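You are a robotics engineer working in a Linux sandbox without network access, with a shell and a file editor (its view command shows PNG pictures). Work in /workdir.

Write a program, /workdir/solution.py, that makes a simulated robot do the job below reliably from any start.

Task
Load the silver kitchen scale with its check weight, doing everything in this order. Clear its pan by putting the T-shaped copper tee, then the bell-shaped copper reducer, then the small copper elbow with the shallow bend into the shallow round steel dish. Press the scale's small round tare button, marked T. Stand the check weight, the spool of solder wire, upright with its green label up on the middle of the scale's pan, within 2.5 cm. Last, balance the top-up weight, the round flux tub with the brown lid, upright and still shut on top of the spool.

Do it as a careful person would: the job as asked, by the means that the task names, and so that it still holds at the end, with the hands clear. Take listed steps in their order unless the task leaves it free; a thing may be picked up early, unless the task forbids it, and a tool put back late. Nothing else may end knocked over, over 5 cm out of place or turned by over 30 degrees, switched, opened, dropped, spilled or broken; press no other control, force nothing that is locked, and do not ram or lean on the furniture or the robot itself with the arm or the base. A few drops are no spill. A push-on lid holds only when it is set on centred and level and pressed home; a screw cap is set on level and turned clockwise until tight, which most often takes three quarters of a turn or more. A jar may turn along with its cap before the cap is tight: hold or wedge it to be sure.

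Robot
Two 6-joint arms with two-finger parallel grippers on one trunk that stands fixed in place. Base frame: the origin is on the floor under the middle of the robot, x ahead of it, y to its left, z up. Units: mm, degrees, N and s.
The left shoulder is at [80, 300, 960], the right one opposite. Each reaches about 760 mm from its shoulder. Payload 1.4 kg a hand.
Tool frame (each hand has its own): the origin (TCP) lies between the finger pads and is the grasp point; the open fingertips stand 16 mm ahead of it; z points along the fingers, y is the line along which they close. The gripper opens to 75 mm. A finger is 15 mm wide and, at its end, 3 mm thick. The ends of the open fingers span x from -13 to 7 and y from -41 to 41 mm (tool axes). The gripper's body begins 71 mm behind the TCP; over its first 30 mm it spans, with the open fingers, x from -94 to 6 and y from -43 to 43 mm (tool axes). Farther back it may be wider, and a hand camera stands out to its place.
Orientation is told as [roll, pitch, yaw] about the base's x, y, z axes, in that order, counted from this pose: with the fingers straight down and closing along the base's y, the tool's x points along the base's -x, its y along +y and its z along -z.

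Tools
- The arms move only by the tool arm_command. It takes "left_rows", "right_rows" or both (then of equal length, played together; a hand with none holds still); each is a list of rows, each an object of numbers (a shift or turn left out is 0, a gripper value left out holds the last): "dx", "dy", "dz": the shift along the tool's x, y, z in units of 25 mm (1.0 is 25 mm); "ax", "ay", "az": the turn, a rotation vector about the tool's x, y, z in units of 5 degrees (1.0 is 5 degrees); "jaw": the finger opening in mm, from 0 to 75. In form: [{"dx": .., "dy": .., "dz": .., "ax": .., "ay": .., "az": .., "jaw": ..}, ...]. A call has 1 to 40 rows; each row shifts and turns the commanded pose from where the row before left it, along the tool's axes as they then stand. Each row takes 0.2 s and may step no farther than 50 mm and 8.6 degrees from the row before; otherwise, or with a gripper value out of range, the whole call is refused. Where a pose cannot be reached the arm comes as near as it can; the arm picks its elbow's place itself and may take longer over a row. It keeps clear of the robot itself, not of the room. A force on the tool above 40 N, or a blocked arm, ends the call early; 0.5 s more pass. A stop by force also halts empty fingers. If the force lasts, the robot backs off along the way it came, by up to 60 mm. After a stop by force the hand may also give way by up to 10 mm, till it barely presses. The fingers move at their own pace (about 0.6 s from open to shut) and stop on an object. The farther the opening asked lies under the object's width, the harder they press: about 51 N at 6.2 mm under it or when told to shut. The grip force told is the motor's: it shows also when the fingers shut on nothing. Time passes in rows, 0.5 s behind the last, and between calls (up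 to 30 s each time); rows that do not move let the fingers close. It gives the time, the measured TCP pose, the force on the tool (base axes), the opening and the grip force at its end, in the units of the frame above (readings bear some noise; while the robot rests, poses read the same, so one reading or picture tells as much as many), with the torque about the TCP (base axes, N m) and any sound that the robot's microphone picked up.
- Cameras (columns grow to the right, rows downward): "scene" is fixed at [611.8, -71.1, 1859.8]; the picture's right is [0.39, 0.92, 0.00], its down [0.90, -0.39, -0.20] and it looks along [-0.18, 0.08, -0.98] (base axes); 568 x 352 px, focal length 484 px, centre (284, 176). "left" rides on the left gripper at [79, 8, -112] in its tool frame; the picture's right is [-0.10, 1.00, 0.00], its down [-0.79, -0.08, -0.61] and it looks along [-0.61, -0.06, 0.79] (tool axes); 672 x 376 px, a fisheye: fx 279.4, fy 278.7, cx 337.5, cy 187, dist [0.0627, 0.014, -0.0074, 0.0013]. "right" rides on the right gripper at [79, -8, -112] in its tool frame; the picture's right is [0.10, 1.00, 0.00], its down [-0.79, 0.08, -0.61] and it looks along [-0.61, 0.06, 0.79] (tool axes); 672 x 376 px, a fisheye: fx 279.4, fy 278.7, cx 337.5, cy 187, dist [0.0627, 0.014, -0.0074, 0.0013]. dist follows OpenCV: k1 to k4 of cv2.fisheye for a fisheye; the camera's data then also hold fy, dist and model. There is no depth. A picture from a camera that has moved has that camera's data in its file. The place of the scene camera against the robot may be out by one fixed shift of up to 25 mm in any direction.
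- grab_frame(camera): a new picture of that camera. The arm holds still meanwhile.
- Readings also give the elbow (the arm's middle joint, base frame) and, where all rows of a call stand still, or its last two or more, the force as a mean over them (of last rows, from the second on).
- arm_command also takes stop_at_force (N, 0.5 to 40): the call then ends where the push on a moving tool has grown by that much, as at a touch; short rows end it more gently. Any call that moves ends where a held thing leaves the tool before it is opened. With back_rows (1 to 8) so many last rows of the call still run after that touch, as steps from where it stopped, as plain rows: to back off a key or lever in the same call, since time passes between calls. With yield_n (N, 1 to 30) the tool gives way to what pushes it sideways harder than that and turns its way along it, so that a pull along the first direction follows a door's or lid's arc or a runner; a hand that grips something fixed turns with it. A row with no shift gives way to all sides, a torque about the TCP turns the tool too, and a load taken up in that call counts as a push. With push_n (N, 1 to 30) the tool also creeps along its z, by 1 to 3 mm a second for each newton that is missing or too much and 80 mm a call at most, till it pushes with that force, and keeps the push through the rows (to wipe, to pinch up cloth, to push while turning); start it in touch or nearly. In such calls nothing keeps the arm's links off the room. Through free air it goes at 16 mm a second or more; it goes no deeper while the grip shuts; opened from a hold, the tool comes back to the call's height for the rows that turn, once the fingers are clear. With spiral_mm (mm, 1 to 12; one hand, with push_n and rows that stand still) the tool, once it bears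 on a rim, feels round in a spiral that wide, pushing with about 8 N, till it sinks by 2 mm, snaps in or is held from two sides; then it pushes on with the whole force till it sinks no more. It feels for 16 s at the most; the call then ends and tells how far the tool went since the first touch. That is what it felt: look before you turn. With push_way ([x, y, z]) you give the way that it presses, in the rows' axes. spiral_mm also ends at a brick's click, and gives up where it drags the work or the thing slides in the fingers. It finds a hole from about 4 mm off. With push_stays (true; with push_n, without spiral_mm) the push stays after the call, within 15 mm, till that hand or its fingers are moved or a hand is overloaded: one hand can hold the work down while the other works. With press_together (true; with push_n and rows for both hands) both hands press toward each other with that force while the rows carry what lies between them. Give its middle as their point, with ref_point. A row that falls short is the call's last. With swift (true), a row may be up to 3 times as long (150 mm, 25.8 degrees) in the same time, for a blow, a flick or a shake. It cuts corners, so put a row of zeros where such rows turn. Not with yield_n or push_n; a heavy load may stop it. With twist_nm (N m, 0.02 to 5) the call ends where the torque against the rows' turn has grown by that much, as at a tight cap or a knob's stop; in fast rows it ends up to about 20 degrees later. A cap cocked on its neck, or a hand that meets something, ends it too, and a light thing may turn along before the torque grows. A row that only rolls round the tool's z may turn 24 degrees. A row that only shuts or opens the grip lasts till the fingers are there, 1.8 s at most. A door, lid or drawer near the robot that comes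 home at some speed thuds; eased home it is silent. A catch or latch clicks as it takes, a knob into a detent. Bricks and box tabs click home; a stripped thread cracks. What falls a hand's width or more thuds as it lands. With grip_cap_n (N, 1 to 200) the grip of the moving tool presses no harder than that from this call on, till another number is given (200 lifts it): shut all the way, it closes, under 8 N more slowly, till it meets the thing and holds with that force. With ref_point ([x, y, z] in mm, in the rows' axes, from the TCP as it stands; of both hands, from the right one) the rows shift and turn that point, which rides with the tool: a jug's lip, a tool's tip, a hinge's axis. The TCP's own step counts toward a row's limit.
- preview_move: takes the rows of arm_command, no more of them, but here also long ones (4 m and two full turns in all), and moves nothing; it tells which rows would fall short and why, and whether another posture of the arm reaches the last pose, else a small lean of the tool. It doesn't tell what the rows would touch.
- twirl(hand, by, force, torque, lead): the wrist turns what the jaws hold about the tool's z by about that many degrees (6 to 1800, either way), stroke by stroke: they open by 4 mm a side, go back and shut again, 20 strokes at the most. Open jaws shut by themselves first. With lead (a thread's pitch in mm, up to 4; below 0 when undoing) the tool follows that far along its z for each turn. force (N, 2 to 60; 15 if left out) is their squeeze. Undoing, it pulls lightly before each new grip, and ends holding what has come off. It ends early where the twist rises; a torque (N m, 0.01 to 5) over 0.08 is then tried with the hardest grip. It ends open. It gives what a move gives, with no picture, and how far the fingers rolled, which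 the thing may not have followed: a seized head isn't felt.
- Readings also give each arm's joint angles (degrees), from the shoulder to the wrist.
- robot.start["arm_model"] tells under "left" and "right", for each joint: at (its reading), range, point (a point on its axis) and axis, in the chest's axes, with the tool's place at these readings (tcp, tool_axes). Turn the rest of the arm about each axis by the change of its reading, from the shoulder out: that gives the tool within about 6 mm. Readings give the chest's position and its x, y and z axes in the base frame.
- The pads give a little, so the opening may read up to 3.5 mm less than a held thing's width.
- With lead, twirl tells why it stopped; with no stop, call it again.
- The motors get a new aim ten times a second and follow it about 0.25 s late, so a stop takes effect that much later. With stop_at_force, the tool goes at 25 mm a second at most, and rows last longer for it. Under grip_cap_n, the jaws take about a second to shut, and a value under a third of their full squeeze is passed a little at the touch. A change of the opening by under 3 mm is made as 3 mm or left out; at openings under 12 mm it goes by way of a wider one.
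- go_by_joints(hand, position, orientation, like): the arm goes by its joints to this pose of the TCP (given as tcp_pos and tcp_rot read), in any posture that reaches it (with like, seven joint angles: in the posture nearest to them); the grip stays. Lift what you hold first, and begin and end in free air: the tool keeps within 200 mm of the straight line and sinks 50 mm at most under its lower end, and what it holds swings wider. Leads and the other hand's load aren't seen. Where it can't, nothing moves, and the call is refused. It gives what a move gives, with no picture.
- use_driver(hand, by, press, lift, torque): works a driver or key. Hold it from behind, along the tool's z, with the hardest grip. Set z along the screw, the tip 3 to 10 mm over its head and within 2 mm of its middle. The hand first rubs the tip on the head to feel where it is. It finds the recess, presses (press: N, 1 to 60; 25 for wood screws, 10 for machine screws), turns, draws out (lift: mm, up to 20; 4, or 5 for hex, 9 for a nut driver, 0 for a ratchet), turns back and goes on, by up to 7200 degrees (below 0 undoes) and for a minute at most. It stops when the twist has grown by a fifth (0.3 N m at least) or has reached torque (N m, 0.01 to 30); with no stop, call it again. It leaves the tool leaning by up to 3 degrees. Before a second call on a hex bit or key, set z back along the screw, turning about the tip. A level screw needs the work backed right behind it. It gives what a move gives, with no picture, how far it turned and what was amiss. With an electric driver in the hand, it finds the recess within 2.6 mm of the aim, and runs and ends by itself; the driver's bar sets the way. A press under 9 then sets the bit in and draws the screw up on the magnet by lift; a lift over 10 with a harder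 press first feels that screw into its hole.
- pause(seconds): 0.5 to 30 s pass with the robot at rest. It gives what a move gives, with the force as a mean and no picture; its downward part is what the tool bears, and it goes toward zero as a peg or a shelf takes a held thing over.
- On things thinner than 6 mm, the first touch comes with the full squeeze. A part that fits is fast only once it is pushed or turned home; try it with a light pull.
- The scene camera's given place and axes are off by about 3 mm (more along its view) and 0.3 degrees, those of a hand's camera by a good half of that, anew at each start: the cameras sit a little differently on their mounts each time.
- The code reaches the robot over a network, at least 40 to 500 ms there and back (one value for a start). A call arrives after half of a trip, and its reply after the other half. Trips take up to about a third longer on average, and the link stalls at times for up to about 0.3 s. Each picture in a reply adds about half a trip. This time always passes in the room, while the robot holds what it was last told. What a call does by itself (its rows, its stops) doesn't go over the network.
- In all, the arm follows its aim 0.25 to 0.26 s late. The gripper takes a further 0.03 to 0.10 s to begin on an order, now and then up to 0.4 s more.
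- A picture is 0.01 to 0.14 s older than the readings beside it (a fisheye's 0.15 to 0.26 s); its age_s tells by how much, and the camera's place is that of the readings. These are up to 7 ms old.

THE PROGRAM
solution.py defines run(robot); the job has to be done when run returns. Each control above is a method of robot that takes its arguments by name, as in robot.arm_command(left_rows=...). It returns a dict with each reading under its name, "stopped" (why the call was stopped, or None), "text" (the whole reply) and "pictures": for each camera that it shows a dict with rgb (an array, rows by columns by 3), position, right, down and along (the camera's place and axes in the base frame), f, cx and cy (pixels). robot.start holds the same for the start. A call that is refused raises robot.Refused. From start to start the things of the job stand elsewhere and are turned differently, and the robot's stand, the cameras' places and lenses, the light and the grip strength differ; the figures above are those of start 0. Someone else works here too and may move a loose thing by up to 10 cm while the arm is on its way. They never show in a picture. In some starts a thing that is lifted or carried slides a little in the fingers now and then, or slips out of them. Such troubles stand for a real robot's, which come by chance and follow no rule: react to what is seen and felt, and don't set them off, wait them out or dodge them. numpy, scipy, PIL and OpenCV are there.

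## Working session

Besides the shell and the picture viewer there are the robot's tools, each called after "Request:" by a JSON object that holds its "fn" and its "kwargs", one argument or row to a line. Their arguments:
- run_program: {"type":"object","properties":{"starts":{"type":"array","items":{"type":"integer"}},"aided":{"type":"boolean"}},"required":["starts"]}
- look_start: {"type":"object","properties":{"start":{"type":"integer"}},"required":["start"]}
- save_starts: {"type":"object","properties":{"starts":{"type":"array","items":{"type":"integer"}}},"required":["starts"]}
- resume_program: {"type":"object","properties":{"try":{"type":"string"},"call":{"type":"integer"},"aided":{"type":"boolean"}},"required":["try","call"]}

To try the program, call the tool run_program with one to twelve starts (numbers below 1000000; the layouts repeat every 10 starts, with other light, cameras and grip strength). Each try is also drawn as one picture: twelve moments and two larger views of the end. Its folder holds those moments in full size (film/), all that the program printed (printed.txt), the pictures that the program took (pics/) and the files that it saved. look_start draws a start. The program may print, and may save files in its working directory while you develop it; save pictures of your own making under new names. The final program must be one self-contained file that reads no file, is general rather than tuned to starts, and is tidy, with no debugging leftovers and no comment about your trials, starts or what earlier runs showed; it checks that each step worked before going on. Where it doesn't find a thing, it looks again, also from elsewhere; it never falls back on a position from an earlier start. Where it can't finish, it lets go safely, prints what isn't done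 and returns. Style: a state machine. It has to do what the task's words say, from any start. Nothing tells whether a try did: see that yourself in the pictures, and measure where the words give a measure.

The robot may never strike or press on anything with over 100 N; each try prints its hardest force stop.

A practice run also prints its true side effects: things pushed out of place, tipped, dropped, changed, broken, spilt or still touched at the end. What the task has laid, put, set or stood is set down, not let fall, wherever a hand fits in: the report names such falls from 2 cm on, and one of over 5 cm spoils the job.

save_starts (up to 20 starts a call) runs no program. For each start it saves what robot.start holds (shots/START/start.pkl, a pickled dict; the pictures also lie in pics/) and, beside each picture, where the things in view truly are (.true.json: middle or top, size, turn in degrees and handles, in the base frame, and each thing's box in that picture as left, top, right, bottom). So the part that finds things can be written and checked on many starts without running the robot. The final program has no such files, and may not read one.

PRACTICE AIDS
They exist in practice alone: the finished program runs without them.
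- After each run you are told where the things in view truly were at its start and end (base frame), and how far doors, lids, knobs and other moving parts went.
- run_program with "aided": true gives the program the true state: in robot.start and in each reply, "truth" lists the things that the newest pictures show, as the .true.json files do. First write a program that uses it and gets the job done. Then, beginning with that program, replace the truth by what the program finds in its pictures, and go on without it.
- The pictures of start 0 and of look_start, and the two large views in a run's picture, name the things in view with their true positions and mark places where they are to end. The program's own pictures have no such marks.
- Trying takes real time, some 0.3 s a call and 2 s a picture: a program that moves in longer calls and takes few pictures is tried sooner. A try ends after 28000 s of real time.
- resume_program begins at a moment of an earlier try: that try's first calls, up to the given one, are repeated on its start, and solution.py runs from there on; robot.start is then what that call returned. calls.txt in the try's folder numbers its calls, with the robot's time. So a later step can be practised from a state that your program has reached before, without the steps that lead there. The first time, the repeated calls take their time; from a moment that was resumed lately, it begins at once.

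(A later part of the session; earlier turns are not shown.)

View /workdir/runs/051_start503/film.png

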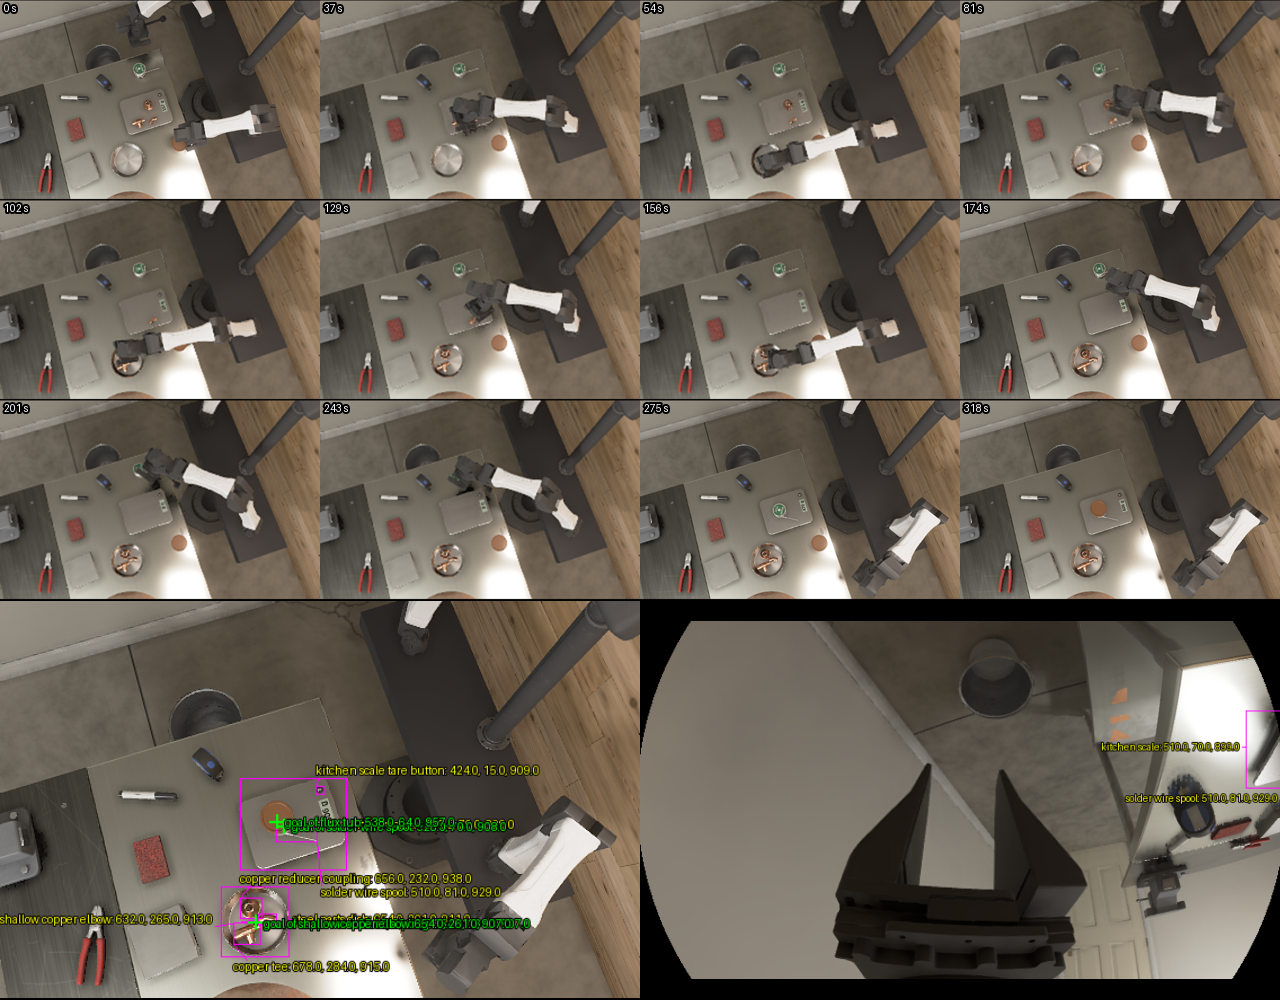

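```bash
cd /workdir && for s in 500 501 502 503 504 505 506 507 508 509; do echo "== $s"; cat runs/051_start$s/printed.txt | head -30; done; ls runs/051_start503; echo; grep -niE "trial|start [0-9]|earlier run|debug|todo|practice" solution.py
```

```text
== 500
The job is done.
== 501
The job is done.
== 502
The job is done.
== 503
Trouble in carry (spool): stopped in row 7 (left hand): the held thing left the tool
The job is done.
== 504
The job is done.
== 505
The job is done.
== 506
The job is done.
== 507
The job is done.
== 508
The job is done.
== 509
The job is done.
calls.txt
film
film.png
pics
printed.txt
solution.py
```

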